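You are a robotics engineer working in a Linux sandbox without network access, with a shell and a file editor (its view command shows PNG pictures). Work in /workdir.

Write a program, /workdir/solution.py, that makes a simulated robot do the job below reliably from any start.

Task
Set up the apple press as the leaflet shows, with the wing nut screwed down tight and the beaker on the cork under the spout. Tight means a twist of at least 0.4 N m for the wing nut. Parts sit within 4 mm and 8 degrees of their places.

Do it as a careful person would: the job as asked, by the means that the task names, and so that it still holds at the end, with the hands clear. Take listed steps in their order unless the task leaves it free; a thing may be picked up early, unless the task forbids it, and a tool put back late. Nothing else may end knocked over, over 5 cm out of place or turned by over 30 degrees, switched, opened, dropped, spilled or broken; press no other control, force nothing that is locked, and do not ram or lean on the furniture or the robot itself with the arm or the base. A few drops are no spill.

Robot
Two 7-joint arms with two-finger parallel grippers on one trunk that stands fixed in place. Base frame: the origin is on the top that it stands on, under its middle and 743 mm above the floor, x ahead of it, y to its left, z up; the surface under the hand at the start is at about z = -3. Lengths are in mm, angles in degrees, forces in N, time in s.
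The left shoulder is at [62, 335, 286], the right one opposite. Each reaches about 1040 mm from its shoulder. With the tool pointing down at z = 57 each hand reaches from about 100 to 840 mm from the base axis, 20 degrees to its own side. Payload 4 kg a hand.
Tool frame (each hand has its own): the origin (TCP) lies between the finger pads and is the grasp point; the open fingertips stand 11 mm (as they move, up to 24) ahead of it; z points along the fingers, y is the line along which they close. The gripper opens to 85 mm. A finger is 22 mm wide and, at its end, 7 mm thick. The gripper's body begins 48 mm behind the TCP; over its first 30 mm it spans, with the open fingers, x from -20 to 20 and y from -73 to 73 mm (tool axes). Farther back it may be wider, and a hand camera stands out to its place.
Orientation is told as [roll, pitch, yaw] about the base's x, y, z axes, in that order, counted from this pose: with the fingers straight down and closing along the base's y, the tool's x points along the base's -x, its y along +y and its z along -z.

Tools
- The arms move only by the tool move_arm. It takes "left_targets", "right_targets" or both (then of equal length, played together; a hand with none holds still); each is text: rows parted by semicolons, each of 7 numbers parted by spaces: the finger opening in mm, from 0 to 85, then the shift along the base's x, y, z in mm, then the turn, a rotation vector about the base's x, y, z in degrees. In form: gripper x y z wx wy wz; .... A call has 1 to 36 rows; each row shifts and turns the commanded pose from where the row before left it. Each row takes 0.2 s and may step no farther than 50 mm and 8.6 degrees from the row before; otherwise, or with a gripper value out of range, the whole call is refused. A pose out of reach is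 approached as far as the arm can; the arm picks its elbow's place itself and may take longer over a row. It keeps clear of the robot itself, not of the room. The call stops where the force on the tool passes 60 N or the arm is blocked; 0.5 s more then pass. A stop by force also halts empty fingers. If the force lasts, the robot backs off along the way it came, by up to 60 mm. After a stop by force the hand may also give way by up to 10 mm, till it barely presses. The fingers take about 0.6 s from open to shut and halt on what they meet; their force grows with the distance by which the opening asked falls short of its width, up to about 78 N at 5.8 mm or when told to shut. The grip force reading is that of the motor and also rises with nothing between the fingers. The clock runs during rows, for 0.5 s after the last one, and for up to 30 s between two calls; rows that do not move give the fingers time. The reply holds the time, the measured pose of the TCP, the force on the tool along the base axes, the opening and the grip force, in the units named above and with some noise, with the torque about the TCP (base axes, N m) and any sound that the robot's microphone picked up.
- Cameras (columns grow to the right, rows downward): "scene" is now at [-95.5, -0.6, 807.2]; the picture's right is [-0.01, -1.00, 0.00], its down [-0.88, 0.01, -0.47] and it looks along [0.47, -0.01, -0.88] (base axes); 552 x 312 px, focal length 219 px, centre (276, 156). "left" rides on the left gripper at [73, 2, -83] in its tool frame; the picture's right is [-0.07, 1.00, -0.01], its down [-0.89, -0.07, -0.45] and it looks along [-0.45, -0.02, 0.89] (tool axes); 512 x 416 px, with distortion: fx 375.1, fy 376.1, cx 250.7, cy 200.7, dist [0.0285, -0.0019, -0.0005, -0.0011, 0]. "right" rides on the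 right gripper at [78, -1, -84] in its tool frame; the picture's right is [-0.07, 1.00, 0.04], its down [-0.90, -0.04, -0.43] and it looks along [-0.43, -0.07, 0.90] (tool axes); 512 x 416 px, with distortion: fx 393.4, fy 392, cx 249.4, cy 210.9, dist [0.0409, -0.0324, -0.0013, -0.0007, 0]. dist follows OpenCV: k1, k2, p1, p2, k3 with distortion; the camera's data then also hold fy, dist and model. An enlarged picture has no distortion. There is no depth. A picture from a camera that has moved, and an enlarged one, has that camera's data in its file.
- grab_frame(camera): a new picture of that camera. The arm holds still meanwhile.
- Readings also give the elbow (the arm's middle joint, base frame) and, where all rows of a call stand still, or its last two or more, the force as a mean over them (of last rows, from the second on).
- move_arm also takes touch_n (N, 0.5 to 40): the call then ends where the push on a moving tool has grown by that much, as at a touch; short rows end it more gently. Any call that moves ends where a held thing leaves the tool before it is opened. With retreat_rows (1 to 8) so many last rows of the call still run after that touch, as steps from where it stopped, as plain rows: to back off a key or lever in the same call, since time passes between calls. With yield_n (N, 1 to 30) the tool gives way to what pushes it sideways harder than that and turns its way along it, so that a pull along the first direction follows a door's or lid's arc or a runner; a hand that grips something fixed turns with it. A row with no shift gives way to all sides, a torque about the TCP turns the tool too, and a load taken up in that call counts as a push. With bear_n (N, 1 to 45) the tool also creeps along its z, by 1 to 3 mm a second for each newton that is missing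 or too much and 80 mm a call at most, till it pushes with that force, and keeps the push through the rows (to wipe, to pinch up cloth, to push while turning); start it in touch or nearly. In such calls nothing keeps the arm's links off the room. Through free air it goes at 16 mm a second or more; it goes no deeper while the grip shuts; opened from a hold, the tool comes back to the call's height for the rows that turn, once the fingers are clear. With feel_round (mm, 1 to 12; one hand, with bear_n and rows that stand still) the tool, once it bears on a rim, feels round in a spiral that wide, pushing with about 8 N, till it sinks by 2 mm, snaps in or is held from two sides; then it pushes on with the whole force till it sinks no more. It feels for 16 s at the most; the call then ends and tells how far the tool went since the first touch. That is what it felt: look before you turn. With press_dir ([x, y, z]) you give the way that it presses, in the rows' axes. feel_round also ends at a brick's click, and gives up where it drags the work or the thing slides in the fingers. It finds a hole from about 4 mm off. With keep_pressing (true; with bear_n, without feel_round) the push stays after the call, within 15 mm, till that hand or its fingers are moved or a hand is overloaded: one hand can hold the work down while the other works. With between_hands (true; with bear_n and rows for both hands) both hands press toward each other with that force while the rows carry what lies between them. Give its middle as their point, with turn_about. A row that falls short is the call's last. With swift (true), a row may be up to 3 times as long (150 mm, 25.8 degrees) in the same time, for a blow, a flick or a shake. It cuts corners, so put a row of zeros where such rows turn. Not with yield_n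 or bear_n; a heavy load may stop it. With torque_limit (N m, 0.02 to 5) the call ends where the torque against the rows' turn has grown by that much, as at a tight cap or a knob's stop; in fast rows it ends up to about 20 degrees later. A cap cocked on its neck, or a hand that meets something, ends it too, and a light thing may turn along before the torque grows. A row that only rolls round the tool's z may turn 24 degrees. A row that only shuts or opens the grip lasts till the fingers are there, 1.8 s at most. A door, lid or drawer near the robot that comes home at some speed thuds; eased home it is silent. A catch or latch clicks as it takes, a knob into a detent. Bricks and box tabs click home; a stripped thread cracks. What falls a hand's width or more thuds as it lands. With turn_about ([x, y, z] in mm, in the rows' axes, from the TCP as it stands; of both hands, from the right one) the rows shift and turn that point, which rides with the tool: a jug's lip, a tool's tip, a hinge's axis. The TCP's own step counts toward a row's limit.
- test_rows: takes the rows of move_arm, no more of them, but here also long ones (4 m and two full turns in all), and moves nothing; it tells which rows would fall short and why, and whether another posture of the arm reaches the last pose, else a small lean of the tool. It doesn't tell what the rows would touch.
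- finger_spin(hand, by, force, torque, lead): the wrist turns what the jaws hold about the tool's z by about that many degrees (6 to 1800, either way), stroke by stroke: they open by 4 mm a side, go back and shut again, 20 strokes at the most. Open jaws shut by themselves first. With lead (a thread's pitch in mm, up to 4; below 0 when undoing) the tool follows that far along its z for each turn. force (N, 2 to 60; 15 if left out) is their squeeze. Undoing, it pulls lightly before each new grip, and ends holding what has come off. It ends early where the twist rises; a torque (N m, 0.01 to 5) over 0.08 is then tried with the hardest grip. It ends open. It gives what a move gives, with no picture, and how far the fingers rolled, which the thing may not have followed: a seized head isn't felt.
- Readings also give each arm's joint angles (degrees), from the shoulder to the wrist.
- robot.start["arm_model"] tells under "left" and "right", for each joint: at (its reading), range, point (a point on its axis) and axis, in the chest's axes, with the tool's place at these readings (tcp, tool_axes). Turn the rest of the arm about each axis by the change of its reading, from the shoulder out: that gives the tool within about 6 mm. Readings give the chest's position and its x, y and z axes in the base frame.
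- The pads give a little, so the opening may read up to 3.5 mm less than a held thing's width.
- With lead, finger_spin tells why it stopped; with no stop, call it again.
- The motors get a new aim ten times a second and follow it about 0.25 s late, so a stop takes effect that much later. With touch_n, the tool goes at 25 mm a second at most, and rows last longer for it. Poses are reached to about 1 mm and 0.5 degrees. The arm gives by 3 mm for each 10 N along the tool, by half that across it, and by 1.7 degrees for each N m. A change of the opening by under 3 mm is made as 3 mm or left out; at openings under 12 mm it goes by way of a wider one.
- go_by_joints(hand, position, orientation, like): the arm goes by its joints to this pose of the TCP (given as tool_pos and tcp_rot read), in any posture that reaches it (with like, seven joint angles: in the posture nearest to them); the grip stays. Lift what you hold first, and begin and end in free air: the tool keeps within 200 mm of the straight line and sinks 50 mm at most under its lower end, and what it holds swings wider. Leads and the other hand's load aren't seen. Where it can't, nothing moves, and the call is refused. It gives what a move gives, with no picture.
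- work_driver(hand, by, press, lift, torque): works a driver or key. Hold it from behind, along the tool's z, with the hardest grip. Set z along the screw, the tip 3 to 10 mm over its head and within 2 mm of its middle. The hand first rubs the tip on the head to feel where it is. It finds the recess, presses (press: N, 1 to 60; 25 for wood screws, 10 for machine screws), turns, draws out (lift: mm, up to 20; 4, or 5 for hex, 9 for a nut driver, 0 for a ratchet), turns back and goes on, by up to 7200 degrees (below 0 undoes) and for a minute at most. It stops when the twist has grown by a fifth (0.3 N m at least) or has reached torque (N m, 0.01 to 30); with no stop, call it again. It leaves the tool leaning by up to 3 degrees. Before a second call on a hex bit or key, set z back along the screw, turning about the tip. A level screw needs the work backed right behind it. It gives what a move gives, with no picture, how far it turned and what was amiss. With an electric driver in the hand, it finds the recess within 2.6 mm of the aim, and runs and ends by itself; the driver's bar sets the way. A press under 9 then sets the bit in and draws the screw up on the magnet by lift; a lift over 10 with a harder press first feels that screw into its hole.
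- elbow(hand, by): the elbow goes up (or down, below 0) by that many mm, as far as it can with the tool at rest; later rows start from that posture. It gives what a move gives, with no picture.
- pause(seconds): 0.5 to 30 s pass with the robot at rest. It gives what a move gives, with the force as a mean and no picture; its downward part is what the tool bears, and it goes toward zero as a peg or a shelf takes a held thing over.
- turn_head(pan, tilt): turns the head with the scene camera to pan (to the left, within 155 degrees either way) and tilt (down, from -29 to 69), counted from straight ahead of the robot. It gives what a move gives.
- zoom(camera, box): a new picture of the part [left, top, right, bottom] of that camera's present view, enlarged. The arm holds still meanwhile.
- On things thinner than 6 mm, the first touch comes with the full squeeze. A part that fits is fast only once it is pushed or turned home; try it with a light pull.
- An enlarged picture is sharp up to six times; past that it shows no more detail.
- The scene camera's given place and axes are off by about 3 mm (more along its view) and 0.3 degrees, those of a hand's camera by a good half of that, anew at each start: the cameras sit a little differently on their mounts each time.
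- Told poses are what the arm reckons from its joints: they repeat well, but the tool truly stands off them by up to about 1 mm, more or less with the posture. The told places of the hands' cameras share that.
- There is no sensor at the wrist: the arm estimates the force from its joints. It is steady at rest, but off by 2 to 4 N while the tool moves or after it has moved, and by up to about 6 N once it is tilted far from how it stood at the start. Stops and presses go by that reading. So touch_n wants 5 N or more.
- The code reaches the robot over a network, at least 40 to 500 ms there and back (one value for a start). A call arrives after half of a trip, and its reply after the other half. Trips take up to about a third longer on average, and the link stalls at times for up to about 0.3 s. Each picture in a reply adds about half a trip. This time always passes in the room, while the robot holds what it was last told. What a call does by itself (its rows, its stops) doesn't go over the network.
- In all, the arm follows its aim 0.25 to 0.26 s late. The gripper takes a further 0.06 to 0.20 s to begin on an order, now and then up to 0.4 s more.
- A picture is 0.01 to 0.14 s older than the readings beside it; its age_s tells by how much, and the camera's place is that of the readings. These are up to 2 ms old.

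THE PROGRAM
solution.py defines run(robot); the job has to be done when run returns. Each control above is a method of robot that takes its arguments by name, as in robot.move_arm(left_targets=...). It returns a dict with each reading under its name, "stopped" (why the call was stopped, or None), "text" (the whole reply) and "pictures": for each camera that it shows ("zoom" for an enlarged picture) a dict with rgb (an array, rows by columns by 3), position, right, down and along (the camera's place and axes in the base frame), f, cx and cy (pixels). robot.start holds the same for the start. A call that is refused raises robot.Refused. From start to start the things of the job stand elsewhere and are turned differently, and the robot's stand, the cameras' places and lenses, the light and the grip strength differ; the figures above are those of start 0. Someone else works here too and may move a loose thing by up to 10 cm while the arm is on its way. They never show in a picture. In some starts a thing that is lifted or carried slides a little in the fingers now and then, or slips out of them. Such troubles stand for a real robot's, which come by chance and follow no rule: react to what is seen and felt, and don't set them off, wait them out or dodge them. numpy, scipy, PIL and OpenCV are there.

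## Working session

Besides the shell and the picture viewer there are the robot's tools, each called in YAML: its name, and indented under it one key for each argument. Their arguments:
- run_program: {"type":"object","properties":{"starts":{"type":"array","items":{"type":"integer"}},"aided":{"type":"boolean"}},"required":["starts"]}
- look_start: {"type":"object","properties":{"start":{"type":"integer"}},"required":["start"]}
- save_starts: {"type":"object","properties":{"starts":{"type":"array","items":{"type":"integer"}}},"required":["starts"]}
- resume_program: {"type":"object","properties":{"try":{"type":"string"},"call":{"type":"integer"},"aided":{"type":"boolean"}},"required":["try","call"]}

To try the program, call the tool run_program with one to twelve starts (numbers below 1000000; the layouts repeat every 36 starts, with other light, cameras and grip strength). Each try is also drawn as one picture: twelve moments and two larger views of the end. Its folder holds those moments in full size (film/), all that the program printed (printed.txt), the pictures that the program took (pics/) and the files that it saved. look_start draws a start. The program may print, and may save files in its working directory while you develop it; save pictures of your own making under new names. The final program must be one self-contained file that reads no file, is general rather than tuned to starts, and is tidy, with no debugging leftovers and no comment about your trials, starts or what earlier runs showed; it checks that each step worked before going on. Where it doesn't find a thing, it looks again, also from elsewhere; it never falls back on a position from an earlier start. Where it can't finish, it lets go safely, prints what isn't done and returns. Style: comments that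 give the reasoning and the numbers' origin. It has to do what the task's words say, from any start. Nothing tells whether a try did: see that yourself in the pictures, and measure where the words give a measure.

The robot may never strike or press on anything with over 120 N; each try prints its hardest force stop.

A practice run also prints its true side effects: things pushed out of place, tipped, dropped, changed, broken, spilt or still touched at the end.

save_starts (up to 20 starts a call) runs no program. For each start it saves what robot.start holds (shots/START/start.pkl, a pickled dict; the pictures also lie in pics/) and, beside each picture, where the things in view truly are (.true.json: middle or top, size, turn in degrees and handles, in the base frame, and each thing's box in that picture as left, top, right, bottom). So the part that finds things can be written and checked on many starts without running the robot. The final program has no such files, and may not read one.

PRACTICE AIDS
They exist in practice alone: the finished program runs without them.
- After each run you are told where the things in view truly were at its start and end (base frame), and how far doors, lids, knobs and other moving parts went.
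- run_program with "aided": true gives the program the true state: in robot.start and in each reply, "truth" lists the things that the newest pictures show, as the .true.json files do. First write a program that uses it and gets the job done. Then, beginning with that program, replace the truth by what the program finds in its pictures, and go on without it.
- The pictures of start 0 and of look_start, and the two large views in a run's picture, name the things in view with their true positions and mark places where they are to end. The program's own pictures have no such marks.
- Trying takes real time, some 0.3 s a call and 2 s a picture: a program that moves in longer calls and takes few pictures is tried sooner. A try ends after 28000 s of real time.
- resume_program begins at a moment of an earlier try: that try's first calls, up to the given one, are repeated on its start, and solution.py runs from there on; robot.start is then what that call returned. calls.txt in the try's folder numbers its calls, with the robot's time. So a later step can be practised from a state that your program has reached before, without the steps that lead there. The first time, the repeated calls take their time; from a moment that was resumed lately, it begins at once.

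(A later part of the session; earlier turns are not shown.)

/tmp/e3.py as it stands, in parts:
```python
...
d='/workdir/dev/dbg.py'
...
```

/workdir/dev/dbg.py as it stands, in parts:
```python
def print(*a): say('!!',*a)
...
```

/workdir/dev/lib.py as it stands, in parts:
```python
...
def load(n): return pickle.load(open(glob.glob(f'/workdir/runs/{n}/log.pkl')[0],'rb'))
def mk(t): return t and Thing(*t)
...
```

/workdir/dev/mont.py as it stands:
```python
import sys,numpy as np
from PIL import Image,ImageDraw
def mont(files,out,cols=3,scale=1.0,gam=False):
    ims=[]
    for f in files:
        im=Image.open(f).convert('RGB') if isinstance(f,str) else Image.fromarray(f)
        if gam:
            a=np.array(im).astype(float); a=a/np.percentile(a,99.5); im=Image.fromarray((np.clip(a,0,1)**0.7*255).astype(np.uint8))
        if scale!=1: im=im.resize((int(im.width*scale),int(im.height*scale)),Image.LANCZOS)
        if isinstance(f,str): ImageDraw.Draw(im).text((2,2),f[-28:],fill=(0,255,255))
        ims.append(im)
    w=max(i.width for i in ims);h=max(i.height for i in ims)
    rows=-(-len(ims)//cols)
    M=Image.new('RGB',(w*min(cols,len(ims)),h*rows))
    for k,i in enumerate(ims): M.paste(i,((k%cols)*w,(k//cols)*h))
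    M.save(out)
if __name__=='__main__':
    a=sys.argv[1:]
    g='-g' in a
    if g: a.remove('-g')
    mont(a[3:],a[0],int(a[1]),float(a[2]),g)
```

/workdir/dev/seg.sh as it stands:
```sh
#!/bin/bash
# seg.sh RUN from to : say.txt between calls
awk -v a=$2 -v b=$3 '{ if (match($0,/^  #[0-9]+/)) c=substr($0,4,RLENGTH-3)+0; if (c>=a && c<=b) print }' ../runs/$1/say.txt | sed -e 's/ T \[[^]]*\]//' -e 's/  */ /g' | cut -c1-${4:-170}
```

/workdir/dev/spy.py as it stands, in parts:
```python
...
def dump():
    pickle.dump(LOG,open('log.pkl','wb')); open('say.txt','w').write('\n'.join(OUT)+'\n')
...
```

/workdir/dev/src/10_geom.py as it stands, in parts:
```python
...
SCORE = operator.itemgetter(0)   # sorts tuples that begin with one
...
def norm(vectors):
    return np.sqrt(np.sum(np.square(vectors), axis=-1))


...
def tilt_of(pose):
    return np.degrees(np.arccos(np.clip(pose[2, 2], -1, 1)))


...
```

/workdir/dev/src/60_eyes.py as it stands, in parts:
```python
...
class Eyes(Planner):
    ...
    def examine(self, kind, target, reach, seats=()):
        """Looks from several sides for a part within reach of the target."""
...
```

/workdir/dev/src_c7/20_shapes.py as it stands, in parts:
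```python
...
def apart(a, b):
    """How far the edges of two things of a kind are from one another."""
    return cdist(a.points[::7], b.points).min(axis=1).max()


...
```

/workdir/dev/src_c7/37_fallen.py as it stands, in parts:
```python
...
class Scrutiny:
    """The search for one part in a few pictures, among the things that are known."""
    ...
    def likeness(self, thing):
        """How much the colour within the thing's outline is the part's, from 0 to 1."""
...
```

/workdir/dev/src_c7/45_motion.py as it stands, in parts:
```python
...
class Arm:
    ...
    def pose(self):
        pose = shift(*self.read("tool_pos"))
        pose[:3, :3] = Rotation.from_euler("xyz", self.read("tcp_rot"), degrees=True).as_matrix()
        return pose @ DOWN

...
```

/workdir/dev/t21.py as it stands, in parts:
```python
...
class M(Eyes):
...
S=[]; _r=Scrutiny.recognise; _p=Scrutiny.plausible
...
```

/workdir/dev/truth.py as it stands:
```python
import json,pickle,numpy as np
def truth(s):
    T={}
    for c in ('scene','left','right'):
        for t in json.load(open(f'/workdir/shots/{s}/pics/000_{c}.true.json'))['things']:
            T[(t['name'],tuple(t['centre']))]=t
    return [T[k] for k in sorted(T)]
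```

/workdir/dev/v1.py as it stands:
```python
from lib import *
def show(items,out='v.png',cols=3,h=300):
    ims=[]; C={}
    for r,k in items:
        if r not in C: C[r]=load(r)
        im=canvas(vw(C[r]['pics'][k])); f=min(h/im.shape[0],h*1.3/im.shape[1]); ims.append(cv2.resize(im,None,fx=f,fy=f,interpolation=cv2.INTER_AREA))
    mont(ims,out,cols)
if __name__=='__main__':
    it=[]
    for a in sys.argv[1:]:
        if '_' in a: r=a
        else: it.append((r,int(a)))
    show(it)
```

run_program:
  starts: [360,361,362,363,364,365,366,370,371,391,394,395]

```text
start 360: the program ran to its end; ended at 830 s after 373 calls; force stops 0; side effects: none; picture: runs/039_start360/film.png
truly, at the start (base frame, mm): drain board middle [597.0, 175.0, 8.0], turned 111.0 degrees; press basket middle [119.0, 182.0, 31.0], turned -167.0 degrees; half-moon plate middle [199.0, 383.0, 9.0], turned 119.0 degrees; half-moon plate middle [509.0, -394.0, 9.0], turned -71.0 degrees; notched block middle [523.0, -70.0, 7.0], turned 60.0 degrees; notched block middle [412.0, -494.0, 7.0], turned 150.0 degrees; notched block middle [380.0, -287.0, 7.0], turned -16.0 degrees; notched block middle [393.0, 277.0, 7.0], turned 60.0 degrees; pressure plate middle [354.0, 140.0, 7.0], turned -100.0 degrees; enamel beaker middle [458.0, 59.0, 22.0], turned 61.0 degrees; wing nut middle [300.0, -200.0, 9.0], turned 180.0 degrees
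truly, at the end (base frame, mm): drain board middle [343.0, -4.0, 86.0], turned 71.0 degrees; press basket middle [342.0, -5.0, 116.0], turned 114.0 degrees; half-moon plate middle [318.0, -6.0, 145.0], turned 96.0 degrees; half-moon plate middle [368.0, -1.0, 145.0], turned -83.0 degrees; notched block middle [341.0, 19.0, 162.0], turned -174.0 degrees; notched block middle [320.0, -6.0, 177.0], turned 96.0 degrees; notched block middle [346.0, -25.0, 162.0], turned 7.0 degrees; notched block middle [365.0, -1.0, 177.0], turned 96.0 degrees; pressure plate middle [343.0, -4.0, 196.0], turned -120.0 degrees; enamel beaker middle [355.0, -115.0, 35.0], turned -59.0 degrees; wing nut middle [342.0, -4.0, 217.0], turned 176.0 degrees

start 361: the program ran to its end; ended at 1168 s after 530 calls; force stops 0; side effects: none; picture: runs/039_start361/film.png
truly, at the start (base frame, mm): drain board middle [424.0, 137.0, 7.0], turned -28.0 degrees; press basket middle [187.0, 214.0, 29.0], turned 167.0 degrees; half-moon plate middle [327.0, 438.0, 8.0], turned 87.0 degrees; half-moon plate middle [450.0, 297.0, 8.0], turned 20.0 degrees; notched block middle [367.0, -301.0, 6.0], turned -19.0 degrees; notched block middle [116.0, -87.0, 6.0], turned -137.0 degrees; notched block middle [305.0, -364.0, 6.0], turned -122.0 degrees; notched block middle [-24.0, -255.0, 6.0], turned 2.0 degrees; pressure plate middle [541.0, 400.0, 6.0], turned 45.0 degrees; enamel beaker middle [205.0, -417.0, 21.0], turned -27.0 degrees; wing nut middle [186.0, -289.0, 8.0], turned -54.0 degrees; press leaflet middle [568.0, -331.0, 136.0], turned -96.0 degrees
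truly, at the end (base frame, mm): drain board middle [258.0, 42.0, 83.0], turned -68.0 degrees; press basket middle [257.0, 43.0, 113.0], turned 111.0 degrees; half-moon plate middle [232.0, 44.0, 141.0], turned 87.0 degrees; half-moon plate middle [281.0, 42.0, 141.0], turned -93.0 degrees; notched block middle [258.0, 64.0, 158.0], turned -3.0 degrees; notched block middle [235.0, 43.0, 172.0], turned 86.0 degrees; pressure plate middle [257.0, 42.0, 191.0], turned -15.0 degrees; enamel beaker middle [251.0, -68.0, 34.0], turned -127.0 degrees; wing nut middle [257.0, 42.0, 211.0], turned -135.0 degrees

start 362: the program ran to its end; ended at 927 s after 364 calls; force stops 0; side effects: none; picture: runs/039_start362/film.png
truly, at the start (base frame, mm): drain board middle [469.0, 252.0, 5.0], turned 176.0 degrees; press basket middle [162.0, 129.0, 28.0], turned 18.0 degrees; half-moon plate middle [235.0, 275.0, 6.0], turned 100.0 degrees; half-moon plate middle [325.0, 392.0, 6.0], turned -67.0 degrees; notched block middle [216.0, -410.0, 4.0], turned -40.0 degrees; notched block middle [287.0, -183.0, 4.0], turned -109.0 degrees; notched block middle [207.0, -111.0, 4.0], turned 98.0 degrees; notched block middle [101.0, -221.0, 4.0], turned -23.0 degrees; pressure plate middle [432.0, 413.0, 4.0], turned -104.0 degrees; enamel beaker middle [497.0, 64.0, 19.0], turned 101.0 degrees; wing nut middle [425.0, -274.0, 6.0], turned 153.0 degrees; press leaflet middle [633.0, -279.0, 136.0], turned -77.0 degrees
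truly, at the end (base frame, mm): drain board middle [314.0, 31.0, 84.0], turned 116.0 degrees; press basket middle [314.0, 32.0, 115.0], turned -139.0 degrees; half-moon plate middle [288.0, 29.0, 145.0], turned 95.0 degrees; half-moon plate middle [340.0, 33.0, 145.0], turned -85.0 degrees; notched block middle [290.0, 28.0, 178.0], turned -85.0 degrees; notched block middle [312.0, 53.0, 163.0], turned -175.0 degrees; pressure plate middle [314.0, 30.0, 197.0], turned -163.0 degrees; enamel beaker middle [324.0, -84.0, 33.0], turned 1.0 degrees; wing nut middle [313.0, 31.0, 219.0], turned 176.0 degrees

start 363: the program ran to its end; ended at 858 s after 370 calls; force stops 0; side effects: none; picture: runs/039_start363/film.png
truly, at the start (base frame, mm): drain board middle [548.0, 290.0, 4.0], turned 69.0 degrees; press basket middle [134.0, 36.0, 27.0], turned 18.0 degrees; half-moon plate middle [209.0, 400.0, 5.0], turned 108.0 degrees; half-moon plate middle [509.0, -110.0, 5.0], turned 70.0 degrees; notched block middle [431.0, 450.0, 3.0], turned -141.0 degrees; notched block middle [474.0, -330.0, 3.0], turned 93.0 degrees; notched block middle [217.0, -101.0, 3.0], turned -21.0 degrees; notched block middle [363.0, -140.0, 3.0], turned 168.0 degrees; pressure plate middle [318.0, 342.0, 3.0], turned -56.0 degrees; enamel beaker middle [494.0, 78.0, 18.0], turned -8.0 degrees; wing nut middle [136.0, -296.0, 5.0], turned 99.0 degrees; press leaflet middle [691.0, -30.0, 122.0], turned -83.0 degrees
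truly, at the end (base frame, mm): drain board middle [318.0, 136.0, 84.0], turned 9.0 degrees; press basket middle [318.0, 134.0, 116.0], turned 21.0 degrees; half-moon plate middle [293.0, 134.0, 146.0], turned 93.0 degrees; notched block middle [297.0, 135.0, 179.0], turned -86.0 degrees; pressure plate middle [319.0, 138.0, 199.0], turned -116.0 degrees; enamel beaker middle [327.0, 20.0, 32.0], turned -8.0 degrees; wing nut middle [319.0, 137.0, 221.0], turned -78.0 degrees

start 364: the program ran to its end; ended at 968 s after 410 calls; force stops 0; side effects: none; picture: runs/039_start364/film.png
truly, at the start (base frame, mm): drain board middle [566.0, 289.0, 7.0], turned -169.0 degrees; press basket middle [350.0, 218.0, 29.0], turned 69.0 degrees; half-moon plate middle [379.0, -300.0, 8.0], turned -87.0 degrees; notched block middle [218.0, -128.0, 6.0], turned 5.0 degrees; notched block middle [374.0, -114.0, 6.0], turned 156.0 degrees; notched block middle [290.0, -190.0, 6.0], turned -99.0 degrees; notched block middle [390.0, -178.0, 6.0], turned -41.0 degrees; pressure plate middle [298.0, 462.0, 6.0], turned -161.0 degrees; enamel beaker middle [456.0, -1.0, 21.0], turned 54.0 degrees; wing nut middle [501.0, 478.0, 8.0], turned -74.0 degrees
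truly, at the end (base frame, mm): drain board middle [332.0, 65.0, 83.0], turned 152.0 degrees; press basket middle [333.0, 66.0, 113.0], turned 75.0 degrees; half-moon plate middle [308.0, 66.0, 141.0], turned 86.0 degrees; notched block middle [335.0, 86.0, 158.0], turned -4.0 degrees; notched block middle [332.0, 42.0, 158.0], turned 177.0 degrees; notched block middle [310.0, 65.0, 173.0], turned -95.0 degrees; notched block middle [355.0, 64.0, 173.0], turned -94.0 degrees; pressure plate middle [332.0, 64.0, 191.0], turned 118.0 degrees; enamel beaker middle [326.0, -46.0, 34.0], turned -6.0 degrees; wing nut middle [332.0, 64.0, 212.0], turned -149.0 degrees; press leaflet middle [627.0, -336.0, 120.0], turned -97.0 degrees

start 365: the program ran to its end; ended at 917 s after 360 calls; force stops 0; side effects: none; picture: runs/039_start365/film.png
truly, at the start (base frame, mm): drain board middle [489.0, 227.0, 6.0], turned -145.0 degrees; press basket middle [483.0, 34.0, 30.0], turned -11.0 degrees; half-moon plate middle [80.0, 207.0, 7.0], turned -162.0 degrees; half-moon plate middle [476.0, 405.0, 7.0], turned -56.0 degrees; notched block middle [255.0, -313.0, 5.0], turned 147.0 degrees; notched block middle [443.0, -362.0, 5.0], turned 170.0 degrees; notched block middle [140.0, -119.0, 5.0], turned 136.0 degrees; notched block middle [199.0, -416.0, 5.0], turned -94.0 degrees; pressure plate middle [251.0, 273.0, 5.0], turned 127.0 degrees; enamel beaker middle [508.0, -101.0, 21.0], turned -82.0 degrees; wing nut middle [60.0, -206.0, 7.0], turned 139.0 degrees
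truly, at the end (base frame, mm): drain board middle [317.0, -15.0, 88.0], turned -164.0 degrees; press basket middle [317.0, -13.0, 120.0], turned -14.0 degrees; half-moon plate middle [289.0, -13.0, 152.0], turned 88.0 degrees; notched block middle [291.0, -14.0, 186.0], turned -92.0 degrees; pressure plate middle [316.0, -15.0, 206.0], turned 107.0 degrees; enamel beaker middle [312.0, -134.0, 35.0], turned 118.0 degrees; wing nut middle [316.0, -15.0, 228.0], turned 21.0 degrees; press leaflet middle [664.0, -363.0, 135.0], turned -88.0 degrees

start 366: the program ran to its end; ended at 775 s after 361 calls; force stops 0; side effects: none; picture: runs/039_start366/film.png
truly, at the start (base frame, mm): drain board middle [494.0, -6.0, 1.0], turned 87.0 degrees; press basket middle [162.0, 134.0, 25.0], turned 49.0 degrees; half-moon plate middle [473.0, 365.0, 2.0], turned 127.0 degrees; half-moon plate middle [218.0, 274.0, 2.0], turned 147.0 degrees; notched block middle [480.0, 227.0, 0.0], turned 26.0 degrees; notched block middle [296.0, -402.0, 0.0], turned 111.0 degrees; notched block middle [490.0, -205.0, 0.0], turned -68.0 degrees; notched block middle [290.0, -299.0, 0.0], turned 103.0 degrees; pressure plate middle [391.0, -284.0, 0.0], turned 44.0 degrees; enamel beaker middle [179.0, -175.0, 16.0], turned -101.0 degrees; wing nut middle [476.0, -399.0, 2.0], turned 114.0 degrees
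truly, at the end (base frame, mm): drain board middle [326.0, -64.0, 81.0], turned 87.0 degrees; press basket middle [325.0, -64.0, 113.0], turned 52.0 degrees; half-moon plate middle [352.0, -61.0, 143.0], turned -83.0 degrees; half-moon plate middle [300.0, -67.0, 143.0], turned 96.0 degrees; notched block middle [305.0, -68.0, 176.0], turned -84.0 degrees; notched block middle [351.0, -62.0, 176.0], turned 96.0 degrees; notched block middle [329.0, -88.0, 160.0], turned 7.0 degrees; notched block middle [324.0, -42.0, 160.0], turned -173.0 degrees; pressure plate middle [327.0, -64.0, 195.0], turned 103.0 degrees; enamel beaker middle [340.0, -180.0, 29.0], turned 179.0 degrees; wing nut middle [327.0, -64.0, 217.0], turned 46.0 degrees

start 370: the program ran to its end; ended at 944 s after 370 calls; force stops 0; side effects: none; picture: runs/039_start370/film.png
truly, at the start (base frame, mm): drain board middle [467.0, 550.0, 4.0], turned 179.0 degrees; press basket middle [-3.0, 512.0, 27.0], turned 173.0 degrees; half-moon plate middle [61.0, 648.0, 5.0], turned -67.0 degrees; notched block middle [269.0, 47.0, 3.0], turned -81.0 degrees; notched block middle [282.0, 150.0, 3.0], turned -14.0 degrees; notched block middle [379.0, -9.0, 3.0], turned -58.0 degrees; notched block middle [111.0, 181.0, 3.0], turned -91.0 degrees; pressure plate middle [265.0, 729.0, 3.0], turned -32.0 degrees; enamel beaker middle [405.0, 83.0, 18.0], turned 55.0 degrees; wing nut middle [429.0, 270.0, 5.0], turned -90.0 degrees; press leaflet middle [610.0, 88.0, 125.0], turned -90.0 degrees
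truly, at the end (base frame, mm): drain board middle [224.0, 354.0, 85.0], turned -42.0 degrees; press basket middle [225.0, 354.0, 117.0], turned 91.0 degrees; half-moon plate middle [251.0, 357.0, 148.0], turned -86.0 degrees; half-moon plate middle [197.0, 353.0, 148.0], turned 94.0 degrees; notched block middle [248.0, 356.0, 182.0], turned -86.0 degrees; notched block middle [227.0, 331.0, 166.0], turned 4.0 degrees; notched block middle [200.0, 353.0, 182.0], turned 95.0 degrees; notched block middle [222.0, 378.0, 166.0], turned 5.0 degrees; pressure plate middle [225.0, 354.0, 202.0], turned -73.0 degrees; enamel beaker middle [234.0, 237.0, 32.0], turned 34.0 degrees; wing nut middle [224.0, 354.0, 224.0], turned 36.0 degrees

start 371: the program ran to its end; ended at 1340 s after 506 calls; force stops 0; side effects: none; picture: runs/039_start371/film.png
truly, at the start (base frame, mm): drain board middle [340.0, 266.0, 10.0], turned -109.0 degrees; press basket middle [415.0, -216.0, 35.0], turned -128.0 degrees; half-moon plate middle [76.0, 144.0, 11.0], turned -95.0 degrees; half-moon plate middle [140.0, -9.0, 11.0], turned 72.0 degrees; notched block middle [766.0, -214.0, 9.0], turned -19.0 degrees; notched block middle [608.0, -144.0, 9.0], turned -51.0 degrees; notched block middle [924.0, 32.0, 9.0], turned 95.0 degrees; notched block middle [586.0, 149.0, 9.0], turned 87.0 degrees; pressure plate middle [234.0, -61.0, 9.0], turned 9.0 degrees; enamel beaker middle [727.0, -67.0, 25.0], turned -36.0 degrees; wing nut middle [714.0, 57.0, 11.0], turned 133.0 degrees
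truly, at the end (base frame, mm): drain board middle [477.0, -10.0, 95.0], turned -151.0 degrees; press basket middle [477.0, -9.0, 128.0], turned -131.0 degrees; half-moon plate middle [478.0, 18.0, 160.0], turned 0.0 degrees; half-moon plate middle [477.0, -37.0, 160.0], turned -179.0 degrees; notched block middle [479.0, 15.0, 195.0], turned 0.0 degrees; notched block middle [478.0, -35.0, 195.0], turned 0.0 degrees; notched block middle [453.0, -9.0, 179.0], turned 90.0 degrees; pressure plate middle [478.0, -11.0, 216.0], turned 50.0 degrees; enamel beaker middle [600.0, -12.0, 40.0], turned 4.0 degrees; wing nut middle [477.0, -11.0, 239.0], turned -158.0 degrees; press leaflet middle [777.0, 337.0, 128.0], turned -1.0 degrees

start 391: the program ran to its end; ended at 1254 s after 505 calls; force stops 0; side effects: none; picture: runs/039_start391/film.png
truly, at the start (base frame, mm): drain board middle [363.0, 211.0, 6.0], turned -165.0 degrees; press basket middle [320.0, -278.0, 32.0], turned -173.0 degrees; half-moon plate middle [13.0, -119.0, 7.0], turned 80.0 degrees; half-moon plate middle [195.0, 22.0, 7.0], turned -131.0 degrees; notched block middle [506.0, 63.0, 5.0], turned 18.0 degrees; notched block middle [693.0, -299.0, 5.0], turned -114.0 degrees; notched block middle [650.0, 34.0, 5.0], turned -86.0 degrees; notched block middle [783.0, 13.0, 5.0], turned -155.0 degrees; pressure plate middle [270.0, -150.0, 5.0], turned -90.0 degrees; enamel beaker middle [778.0, -81.0, 22.0], turned 9.0 degrees; wing nut middle [906.0, -31.0, 7.0], turned -5.0 degrees
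truly, at the end (base frame, mm): drain board middle [440.0, -55.0, 93.0], turned 175.0 degrees; press basket middle [442.0, -55.0, 127.0], turned -175.0 degrees; half-moon plate middle [443.0, -27.0, 160.0], turned -2.0 degrees; half-moon plate middle [441.0, -84.0, 160.0], turned 178.0 degrees; notched block middle [415.0, -55.0, 179.0], turned -92.0 degrees; notched block middle [439.0, -81.0, 196.0], turned -2.0 degrees; pressure plate middle [440.0, -56.0, 217.0], turned -90.0 degrees; wing nut middle [439.0, -56.0, 240.0], turned -95.0 degrees

start 394: the program ran to its end; ended at 998 s after 374 calls; force stops 0; side effects: none; picture: runs/039_start394/film.png
truly, at the start (base frame, mm): drain board middle [453.0, 425.0, 4.0], turned -11.0 degrees; press basket middle [49.0, 480.0, 30.0], turned 34.0 degrees; half-moon plate middle [439.0, 622.0, 5.0], turned 58.0 degrees; half-moon plate middle [445.0, 729.0, 5.0], turned 178.0 degrees; notched block middle [280.0, 51.0, 3.0], turned -49.0 degrees; notched block middle [252.0, -247.0, 3.0], turned 62.0 degrees; notched block middle [264.0, -35.0, 3.0], turned 4.0 degrees; notched block middle [396.0, 121.0, 3.0], turned 30.0 degrees; pressure plate middle [23.0, 661.0, 3.0], turned 70.0 degrees; enamel beaker middle [93.0, 223.0, 20.0], turned 168.0 degrees; wing nut middle [388.0, -150.0, 5.0], turned -90.0 degrees; press leaflet middle [591.0, -47.0, 135.0], turned -85.0 degrees
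truly, at the end (base frame, mm): drain board middle [279.0, 307.0, 91.0], turned -32.0 degrees; press basket middle [280.0, 308.0, 125.0], turned 38.0 degrees; half-moon plate middle [251.0, 306.0, 158.0], turned 93.0 degrees; half-moon plate middle [308.0, 309.0, 158.0], turned -87.0 degrees; notched block middle [279.0, 334.0, 177.0], turned 3.0 degrees; notched block middle [254.0, 306.0, 194.0], turned -87.0 degrees; notched block middle [305.0, 309.0, 194.0], turned 93.0 degrees; notched block middle [281.0, 282.0, 177.0], turned 3.0 degrees; pressure plate middle [279.0, 307.0, 215.0], turned -66.0 degrees; enamel beaker middle [286.0, 183.0, 35.0], turned 124.0 degrees; wing nut middle [279.0, 308.0, 238.0], turned -161.0 degrees; press leaflet middle [591.0, -47.0, 135.0], turned -85.0 degrees

start 395: the program ran to its end; ended at 942 s after 406 calls; force stops 0; side effects: none; picture: runs/039_start395/film.png
truly, at the start (base frame, mm): drain board middle [719.0, 170.0, 4.0], turned 25.0 degrees; press basket middle [270.0, 344.0, 29.0], turned 51.0 degrees; half-moon plate middle [767.0, 383.0, 5.0], turned 133.0 degrees; half-moon plate middle [463.0, 469.0, 5.0], turned 132.0 degrees; notched block middle [181.0, -132.0, 3.0], turned -135.0 degrees; notched block middle [148.0, 151.0, 3.0], turned -36.0 degrees; notched block middle [308.0, 67.0, 3.0], turned 105.0 degrees; notched block middle [289.0, -78.0, 3.0], turned -21.0 degrees; pressure plate middle [578.0, 514.0, 3.0], turned 94.0 degrees; enamel beaker middle [460.0, 48.0, 20.0], turned -56.0 degrees; wing nut middle [168.0, 217.0, 5.0], turned -15.0 degrees; press leaflet middle [503.0, -191.0, 129.0], turned -129.0 degrees
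truly, at the end (base frame, mm): drain board middle [445.0, 223.0, 91.0], turned 45.0 degrees; press basket middle [444.0, 223.0, 125.0], turned 53.0 degrees; half-moon plate middle [465.0, 202.0, 157.0], turned -135.0 degrees; half-moon plate middle [425.0, 243.0, 157.0], turned 45.0 degrees; notched block middle [464.0, 204.0, 193.0], turned -135.0 degrees; notched block middle [427.0, 204.0, 176.0], turned 136.0 degrees; notched block middle [463.0, 240.0, 176.0], turned 135.0 degrees; notched block middle [428.0, 240.0, 193.0], turned 45.0 degrees; pressure plate middle [446.0, 222.0, 214.0], turned 55.0 degrees; enamel beaker middle [357.0, 133.0, 35.0], turned -56.0 degrees; wing nut middle [446.0, 222.0, 238.0], turned 60.0 degrees
```

```bash
cd /workdir/dev; python3 sm.py 039; ls ../runs/039_start391; cat ../runs/039_start391/printed.txt | head; tail -3 ../runs/039_start391/calls.txt | cut -c1-200
```

```text
start360 DONE calls 373 t 830 grip 51 ['tight z 220.7']  
start361 DONE calls 530 t 1168 grip 60 ['tight z 220.1'] 
   56 the drain board is not where it was. 
   72 the left arm was stopped: stopped in row 6 (left hand): the held thing left the tool. 
   253 the left arm did not get there: stopped (left hand): the held thing left the tool. 
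   387 the left arm did not get there: stopped (left hand): the held thing left the tool. 
start362 DONE calls 364 t 926 grip 94 ['tight z 220.9'] slide@61 bas 5mm/1dL 
start363 DONE calls 370 t 858 grip 55 ['tight z 220.6'] slide@69 bas 3mm/5dL 
start364 DONE calls 410 t 968 grip 44 ['tight z 220.1'] 
   277 the wing nut is not where it was. 
start365 DONE calls 360 t 916 grip 72 ['tight z 220.9']  
start366 DONE calls 361 t 775 grip 62 ['tight z 219.5'] slide@82 bas 6mm/1d slide@212 blo 1mm/6d 
start370 DONE calls 370 t 943 grip 50 ['tight z 219.6'] slide@67 bas 2mm/14dL slide@86 bas 2mm/17dL 
start371 DONE calls 504 t 1339 grip 61 ['tight z 219.9'] 
   124 the arms cannot pass each other. 
   142 the right arm did not get there: stopped (right hand): the held thing left the tool. slide@286 blo 4mm/1d slide@303 blo 21mm/10dL 
   303 the block cannot be put there as it is held. slide@305 blo 4mm/0d 
   310 the right arm was stopped: stopped in row 13 (right hand): the held thing left the tool. 
start391 DONE calls 504 t 1254 grip 80 ['tight z 220.1'] 
   177 the block is not where it was. 
   239 the fingers missed the block. 
start394 DONE calls 373 t 997 grip 80 ['tight z 219.5'] slide@51 dra 3mm/2d slide@99 bas 11mm/3dL 
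start395 DONE calls 406 t 942 grip 56 ['tight z 221.4'] 
   91 the left arm did not get there: stopped (left hand): the held thing left the tool. slide@155 blo 3mm/2dL 
   193 the block is not where it was. slide@225 blo 3mm/3d slide@244 blo 3mm/1dL 
calls.txt
film
film.png
log.pkl
pics
printed.txt
say.txt
solution.py
502 1249.9 s zoom
503 1253.5 s go_by_joints
504 1253.7 s zoom
```

View /workdir/runs/039_start391/film.png

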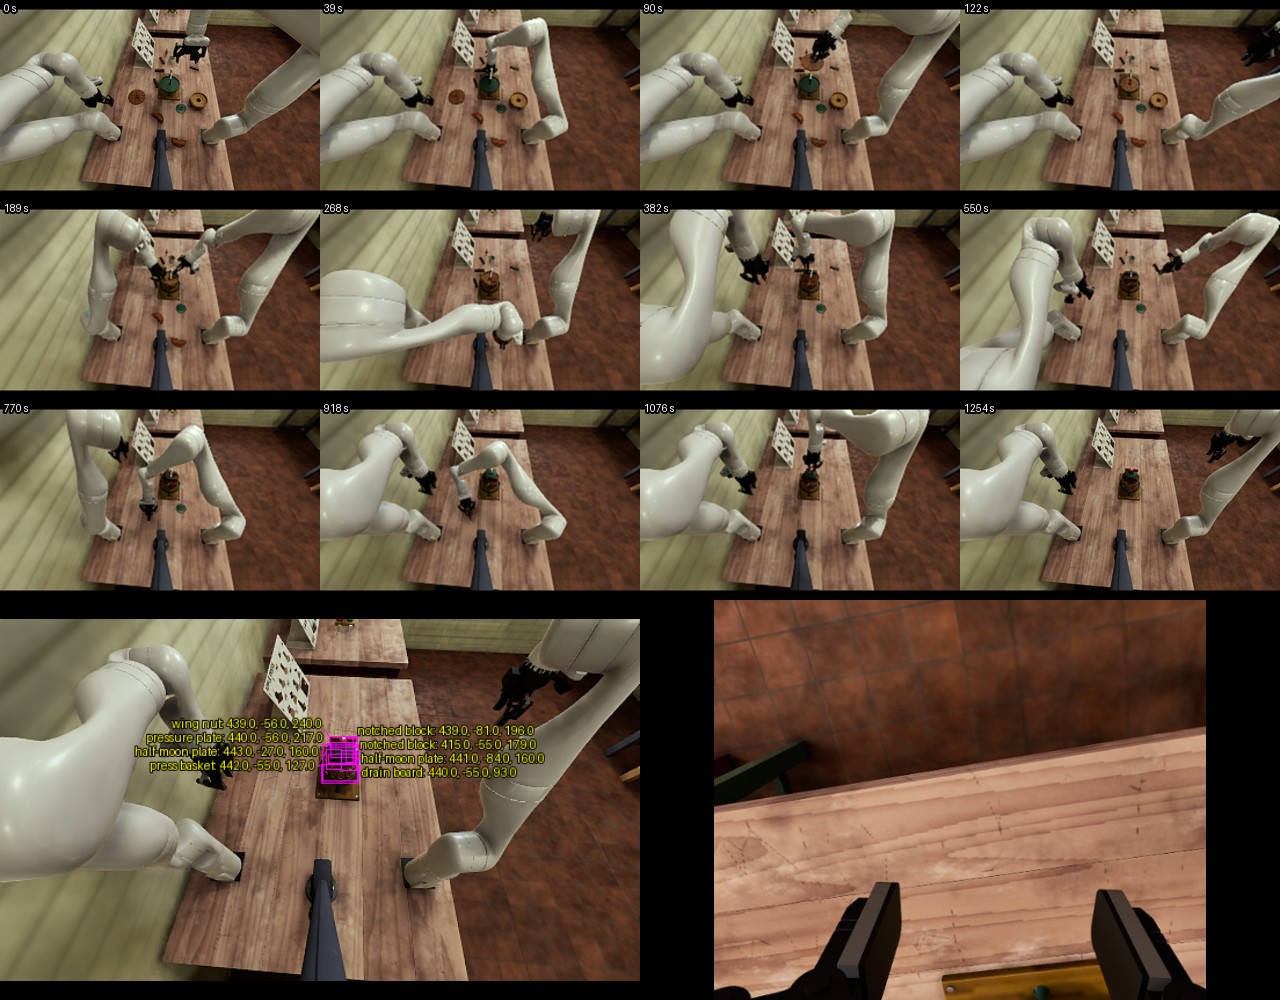

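```bash
cd /workdir/dev; ./seg.sh 039_start391 170 262 160 | grep -v "^ #.* go \|^ pic" | head -70
```

```text
 #170 t387 mo r [466.3 -29.7 200.9] F [ 2.3 -0.6 4.3] w 26.9 0.0 
 #171 t389 mo r [465.8 -13.3 302.8] F [ 1.4 -0.5 2.2] w 26.9 0.1 
>inspect [0.6 0.4 0.1] | seat 
@ 172 ==== block
>search [] [('bl', 647, 35), ('be', 774, -79), ('pr', 269, -148), ('wi', 902, -29), ('bl', 780, 14), ('bl', 693, -297)]
>take block [647.7 35. 5.7] left g0.0 c1.5 w21.1 lean 8
 #175 t402 mo l [644.6 73.3 116.1] F [-1. 1.3 0.2] w 43.7 0.0 
>locate x [-0.1 -0. 0.1 -0.1] sup 0.61 sh 1.00 
 #177 t406 mo l [647.2 59.6 32.1] F [0.6 0.6 1.9] w 43.7 0.0 
!! Trying again, as the block is not where it was.
 #179 t409 mo l [644.9 73. 116.5] F [ 0.5 0.5 -0.9] w 43.7 0.1 
@ 179 == recheck
>inspect [ 0.6 0.3 -0.3] | seat 
>recheck 5
@ 187 ==== block
>examine block [671. -42.9 -4.9] 28 [0.6] [(array([673.8, -42.7, 5.7]), '')]
>search [] [('be', 774, -79), ('pr', 269, -148), ('wi', 902, -29), ('bl', 780, 14), ('bl', 693, -297), ('bl', 673, -42)]
>take block [ 693. -297.7 5.7] right g0.0 c0.8 w21.1 lean 8
 #198 t480 mo r [ 677.1 -332.7 116.2] F [-0.1 0.1 1.9] w 43.7 0.1 
>locate x [ 0.1 -0.1 -0.2 0.2] sup 0.94 sh 1.00 
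 #200 t484 mo r [ 682.9 -320.7 32.3] F [ 1.2 -1.5 5.7] w 43.7 0.0 
>locate x [ 0.1 0.1 -0.2 -0. ] sup 0.95 sh 1.00 
 #202 t486 mo r [ 681.9 -322.3 26.5] F [ 1.4 -0.6 3.8] w 43.7 0.1 
 #203 t487 mo r [ 683.1 -322.2 26.3] F [ 0.6 -1.2 3.1] w 25.6 0.1 
 #204 t488 mo r [ 683.1 -322.2 26.4] F [ 0.7 -1.3 3.5] w 21.2 79.8 
 #205 t491 mo r [ 682.2 -321.4 132. ] F [ 0.6 -1.4 0.4] w 21.2 80.3 
>hold x [ 0.4 -0.2 0.2 0. -1.1 -0.2] sup 0.95 sh 0.87 
>hold x [ 0.1 -0.1 -0.1 -0. -0.1 0.4] sup 0.91 sh 0.85 
 #209 t496 mo r [413.8 -79.9 350.4] F [ 2.4 -2.9 2.5] w 21.2 79.8 
 #210 t502 mo r [413.9 -79.9 211.9] F [ 0.8 -2.1 3.2] w 21.2 80.0 
>hold x [-0.1 -0.2 -0.3 -0.1 1.5 0.3] sup 0.92 sh 0.86 
>lineup [0.3 0. ] x [ 1. 0.4 -0. 0.1] sup 0.87 sh 0.52
 #212 t505 mo r [414.5 -79.8 200.5] F [ 0.4 -1.7 5.8] w 21.2 79.5 stopped in row 7 (right hand): touch
>short 0.5
 #213 t505 mo r [413.3 -81. 200.5] F [ 0.5 -2.2 4.2] w 21.2 79.6 
 #214 t507 mo r [413.3 -80. 200.4] F [ 0.8 -2.8 4.2] w 26.9 0.1 
 #215 t509 mo r [413.2 -95.9 304.4] F [ 0.7 -2.5 0.7] w 26.9 0.1 
>inspect [ 0.5 -0.2 0.3] | seat 
@ 216 ==== block
>search [] [('be', 774, -79), ('pr', 269, -148), ('wi', 902, -29), ('bl', 780, 14), ('bl', 673, -42)]
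>take block [673.8 -42.7 5.7] right g0.0 c0.9 w21.1 lean 0
 #219 t524 mo r [671.3 -2.9 115.5] F [ 2.3 -1.5 1.8] w 43.7 0.0 
>locate x [-0.1 -0.7 -0.1 0.2] sup 0.74 sh 1.00 
 #221 t529 mo r [670.7 -3.8 30.5] F [ 2. -1.5 5.2] w 43.7 0.1 
>locate x [ 0. 0.1 -0.2 0. ] sup 0.75 sh 1.00 
 #223 t531 mo r [671.2 -4.3 25.1] F [ 1.6 -0.8 5.1] w 43.7 0.0 
 #224 t532 mo r [671. -3.5 24.7] F [ 1.1 -1.2 5. ] w 26.9 0.2 
 #225 t533 mo r [671. -3.5 24.9] F [ 1.2 -1.2 5.1] w 21.2 79.7 
 #226 t537 mo r [671. -3.9 145.7] F [ 1.1 -2.4 0.8] w 21.2 80.0 
@ 226 == pass right
>hold x [ 0.2 -0.1 -0.2 -0.1 -0.1 0.3] sup 0.71 sh 0.95 
>take block [ 517.5 -252.5 175.9] left g0.0 c0.6 w21.1 lean 62
 #232 t563 mo l [ 419. -217.7 247.5] F [0. 3.6 2.4] w 43.7 0.1 
>locate x [ 4.9 -0.5 -0.1 -2.1] sup 0.78 sh 0.87 
 #234 t568 mo l [ 505. -231.4 204.3] F [-2.5 1. 2.5] w 43.7 0.1 
>locate x [ 0. -0.1 0. 0. ] sup 0.74 sh 0.87 
 #236 t570 mo l [ 510.5 -232.6 201.9] F [-2.1 1.5 3.3] w 43.7 0.1 
 #237 t571 mo l [ 510.5 -232.5 201.5] F [-1.9 1.8 3. ] w 25.6 0.1 
 #238 t573 mo l [ 510.7 -233.7 202.3] F [-0.2 -2.1 4.2] w 17.6 79.9 
 #239 t574 mo l [ 512.2 -229.8 199.5] F [-1.1 4.1 3.5] w 42.8 0.1 
!! Trying again, as the fingers missed the block.
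 #240 t577 mo l [ 418.6 -217.8 248. ] F [1.1 2.6 3. ] w 42.8 0.1 
 #241 t578 mo r [ 508.6 -294.2 161.7] F [ 2.2 -1. 3.7] w 21.2 79.4 
>hold x [-0.1 0.1 -0.1 -0.1 -0.7 -0.2] sup 0.72 sh 0.92 
>hold x [-0.2 0.2 -0. 0. -0.4 -0.1] sup 0.75 sh 0.92 
 #248 t596 mo r [233.9 122.2 145.2] F [ 2. -1.7 3.8] w 21.2 79.6 
 #249 t603 mo r [233.5 122.1 41.7] F [ 1.4 -2.3 3.8] w 21.2 79.1 
 #250 t606 mo r [234. 122.8 25.2] F [ 1.4 -3. 5.3] w 21.2 80.0 stopped in row 7 (right hand): touch
>short -0.1
 #251 t607 mo r [234.1 122.8 25.2] F [ 1.3 -2.9 4.9] w 26.9 0.1 
```

```bash
cd /workdir/dev; ./seg.sh 039_start391 172 275 160 | grep "^ pic\|examine" | tr '\n' ';' | cut -c1-1500
```

```text
 pic 53 left locate; pic 54 left locate; pic 55 right views_round; pic 56 right views_round; pic 57 right views_round; pic 58 scene survey; pic 59 scene survey; pic 60 scene survey; pic 61 scene survey; pic 62 scene search; pic 63 right views_round; pic 64 right views_round;>examine block [671. -42.9 -4.9] 28 [0.6] [(array([673.8, -42.7, 5.7]), '')]; pic 65 right locate; pic 66 right locate; pic 67 right check_hold; pic 68 right check_hold; pic 69 right line_up; pic 70 right fit_part; pic 71 right locate; pic 72 right locate; pic 73 right check_hold; pic 74 left locate; pic 75 left locate; pic 76 right check_hold; pic 77 right check_hold; pic 78 right views_round; pic 79 right views_round; pic 80 right views_round; pic 81 scene survey; pic 82 scene survey; pic 83 scene survey; pic 84 scene survey; pic 85 scene search; pic 86 right views_round; pic 87 right views_round; pic 88 right views_round;>examine block [206.9 95.1 -4.9] 28 [0.77] [(array([206.4, 94.4, 5.7]), '')];
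```

```bash
cd /workdir/dev; python3 v1.py 039_start391 53 63 64 72 75 86; ./seg.sh 039_start391 251 330 160 | grep "^>take\|^@\|!!\|^>locate"
```

```text
@ 252 == recheck
@ 259 ==== block
>take block [206.4 94.4 5.7] right g0.0 c1.8 w21.1 lean 8
>locate x [-0.1 0.2 -0.2 -0.3] sup 0.94 sh 1.00 
>locate x [ 0.1 0.1 -0.1 0. ] sup 0.94 sh 1.00 
@ 296 ==== block
>take block [780.4 14.3 5.7] right g1.8 c3.9 w21.1 lean 25
>locate x [ 3.1 -0.4 -0.1 1. ] sup 0.92 sh 1.00 
>locate x [ 0. 0.1 -0.2 -0.1] sup 0.93 sh 1.00 
>take block [205.2 94.1 5.7] right g0.0 c0.1 w21.1 lean 8
>locate x [ 0. -0.2 -0.2 0.1] sup 0.95 sh 1.00 
>locate x [ 0.1 0. -0.1 0. ] sup 0.95 sh 1.00 
```

View /workdir/dev/v.png

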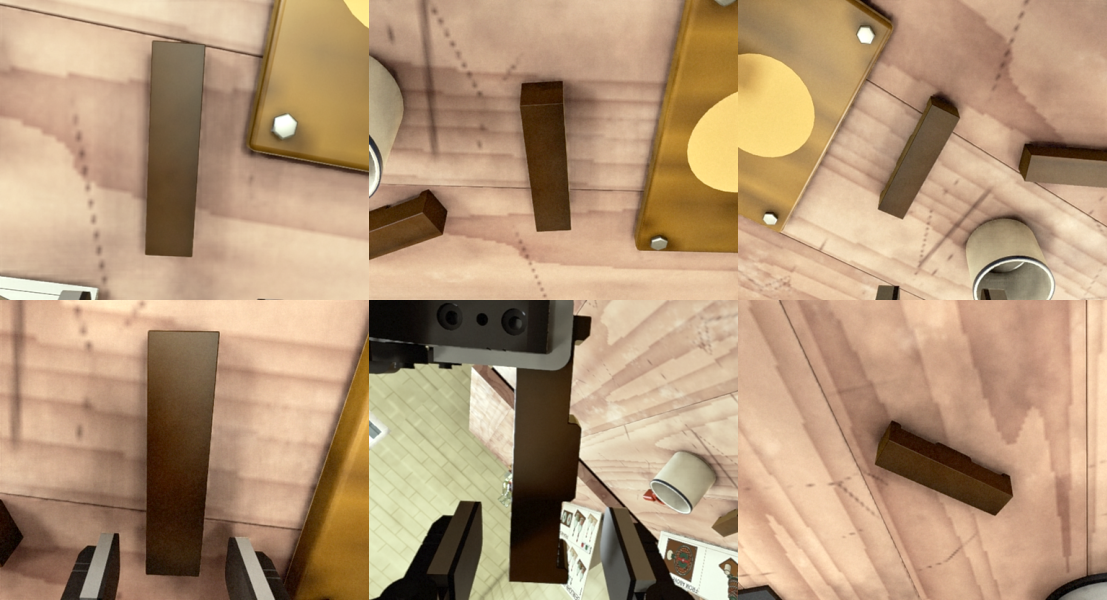

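```bash
cd /workdir/dev; cat t21.py mkcases.py
```

```text
from lib import *
class M(Eyes):
    things=None
    def __init__(s,c):
        P=c['P']; s.press=mk(P[0]['press']); s.things=[TRUNK,s.press]+[mk(t) for t in P[0]['loose']+P[0]['fitted']]; s.V=[vw(p) for p in P]; s.loose=[]; s.nf=len(P[0]['fitted'])
    def views_round(s,*a): return s.V
S=[]; _r=Scrutiny.recognise; _p=Scrutiny.plausible
def rec(s,*a): r=_r(s,*a); S.append(r); return r
def pl(s,c): r=_p(s,c); S.append((len(c),r)); return r
Scrutiny.recognise=rec; Scrutiny.plausible=pl
if __name__=='__main__':
  C=pickle.load(open(sys.argv[1],'rb')); sel=[int(a) for a in sys.argv[3:]]
  for n,c in enumerate(C):
    if (n not in sel) if sel else n%2!=int(sys.argv[2]): continue
    if sys.argv[1]=='c33.pkl' and n in(3,4,5,6,12,33,34,40,41,43,58,59,60,61,65,63,66,67): continue
    t0=time.time(); m=M(c); S.clear(); k=c['kind']; target,reach,seats=c['target'],c['reach'],c.get('seats',())
    if target[2]>100 and 'seats' not in c:
        pl_=[p for kk,p in LEAFLET if kk==k][1 if k=='block' and m.nf>=6 else 0]; seats=[m.press.pose@shift(*np.multiply(p[:3],m.press.scale))@turn(z=p[3]) for p in pl_]
        target,reach=np.mean(seats,axis=0)[:3,3],80
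    m.examine(k,target,reach,seats)
    if not S: print(n,'no views'); continue
    (n0,cc),(sure,th)=S; T=[t for t in c['true'] if norm((t['centre']-target)[:2])<reach+15]
    e=min([(norm(th.centre-t['centre']),t['tilt']) for t in T]+[(999,0)]) if th else (999,0)
    near=min([norm(cc-t['centre']).min(initial=999) for t in T]+[999])
    ok=(sure>.35)==bool(T) and (not T or e[0]<5)
    print('%2d'%n,k[:2],reach,'true' if T else 'none','%d/%d near %.0f'%(len(cc),n0,near),'sure %.2f d %.0f tilt %d/%.0f'%(sure,*e,tilt_of(th.pose) if th else 0),'%.0fs'%(time.time()-t0),'' if ok else '<<<',flush=True)
from lib import *
# cases for the close look: views, known things, true places
out=[]
for d in sorted(sum([glob.glob('/workdir/runs/%s_*'%a) for a in sys.argv[2:]],[])):
    L=pickle.load(open(d+'/log.pkl','rb'))
    for c in L.get('cases',[]):
        kind,target,reach,K=c if len(c)==4 else (c[0],c[1],28,c[2])
        seats=()
        if isinstance(reach,tuple): reach,seats=reach[0],(reach[1] if reach[1:] else ())
        if not K: continue
        P=[L['pics'][k] for k in K]
        T={tuple(t['centre']):t for p in P for t in p['truth'] or [] if KIND.get(t['name'])==kind}
        known=[mk(t) for t in P[0]['loose']+P[0]['fitted']]
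        T=[t for t in T.values() if not any(k.kind==kind and norm(k.centre-t['centre'])<9 for k in known)]
        out.append(dict(name=d.split('/')[-1],kind=kind,target=target,reach=reach,seats=seats,K=K,P=P,true=T,blind=not any(p['truth'] for p in P)))
        print(len(out)-1,out[-1]['name'][:3],out[-1]['name'][9:],kind[:5],reach,K[0],len(K),[(t['centre'],t['tilt']) for t in T if norm((t['centre']-target)[:2])<reach+15],'BLIND'*out[-1]['blind'])
pickle.dump(out,open(sys.argv[1],'wb'))
```

```bash
cd /workdir/dev; export OMP_NUM_THREADS=1 OPENBLAS_NUM_THREADS=1; python3 mkcases.py c39.pkl 034 038 039 | tail -1; cat > t28.py <<'E'
from t21 import *
R=[]; _f=Scrutiny.refined
def f(s,t,*re):
    r=_f(s,t,*re); R.append((len(re),r[0],tk(r[1]),r[2].support,sum(p.count for p in r[2].probes),sum(p.share for p in r[2].probes)/len(s.views),s.likeness(r[1]))); return r
def tk(t): return (t.kind,t.pose.copy(),t.scale)
Scrutiny.refined=f
C=[c for n,c in enumerate(pickle.load(open('c33.pkl','rb'))) if n not in(3,4,5,6,12,33,34,40,41,43,58,59,60,61,65,63,66,67)]+pickle.load(open('c39.pkl','rb'))
out=[]
for n,c in enumerate(C):
    T=[t for t in c['true'] if norm((t['centre']-c['target'])[:2])<c['reach']+15]
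    if n%2!=int(sys.argv[1]) or c['reach']>30 or not(T or c['blind']): continue
    m=M(c); S.clear(); R.clear(); m.examine(c['kind'],c['target'],c['reach'],())
    if S: out.append((n,c['name'],c['kind'],c['K'],T,S[-1][0],list(R)))
pickle.dump(out,open('var%s.pkl'%sys.argv[1],'wb'))
E
(python3 t28.py 0 & python3 t28.py 1; wait); cat > t29.py <<'E'
from lib import *
for n,name,k,K,T,sure,R in sorted(sum([pickle.load(open('var%d.pkl'%i,'rb')) for i in (0,1)],[]),key=SCORE):
    if sure<.3: continue
    R=sorted(R,key=lambda r:-r[1]); U=[]
    for r in R:
        if all(np.abs(r[2][1][2,:3]-u[2][1][2,:3]).max()>.3 and apart(mk(r[2]),mk(u[2]))>2.5 for u in U): U.append(r)
    print(n,name[:3],name[9:],k[:2],len(K),[t['tilt'] for t in T],'%.2f'%sure,' | '.join('t%.0f e%.0f s%.2f n%d'%(tilt_of(r[2][1]),r[1],r[3],r[4]) for r in U[:3]))
E
python3 t29.py
```

```text
120 039 395 block 28 70 3 [] BLINDTraceback (most recent call last):
  File "/workdir/dev/t28.py", line 12, in <module>
    m=M(c); S.clear(); R.clear(); m.examine(c['kind'],c['target'],c['reach'],())
                                  ~~~~~~~~~^^^^^^^^^^^^^^^^^^^^^^^^^^^^^^^^^^^^^
  File "/workdir/dev/src/60_eyes.py", line 186, in examine
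    if thing is self.leaflet else thing for thing in self.things]
                ^^^^^^^^^^^^
AttributeError: 'M' object has no attribute 'leaflet'
Traceback (most recent call last):
  File "/workdir/dev/t28.py", line 12, in <module>
    m=M(c); S.clear(); R.clear(); m.examine(c['kind'],c['target'],c['reach'],())
                                  ~~~~~~~~~^^^^^^^^^^^^^^^^^^^^^^^^^^^^^^^^^^^^^
  File "/workdir/dev/src/60_eyes.py", line 186, in examine
    if thing is self.leaflet else thing for thing in self.things]
                ^^^^^^^^^^^^
AttributeError: 'M' object has no attribute 'leaflet'
Traceback (most recent call last):
  File "/workdir/dev/t29.py", line 2, in <module>
    for n,name,k,K,T,sure,R in sorted(sum([pickle.load(open('var%d.pkl'%i,'rb')) for i in (0,1)],[]),key=SCORE):
                                                       ~~~~^^^^^^^^^^^^^^^^^^^^
FileNotFoundError: [Errno 2] No such file or directory: 'var0.pkl'
```

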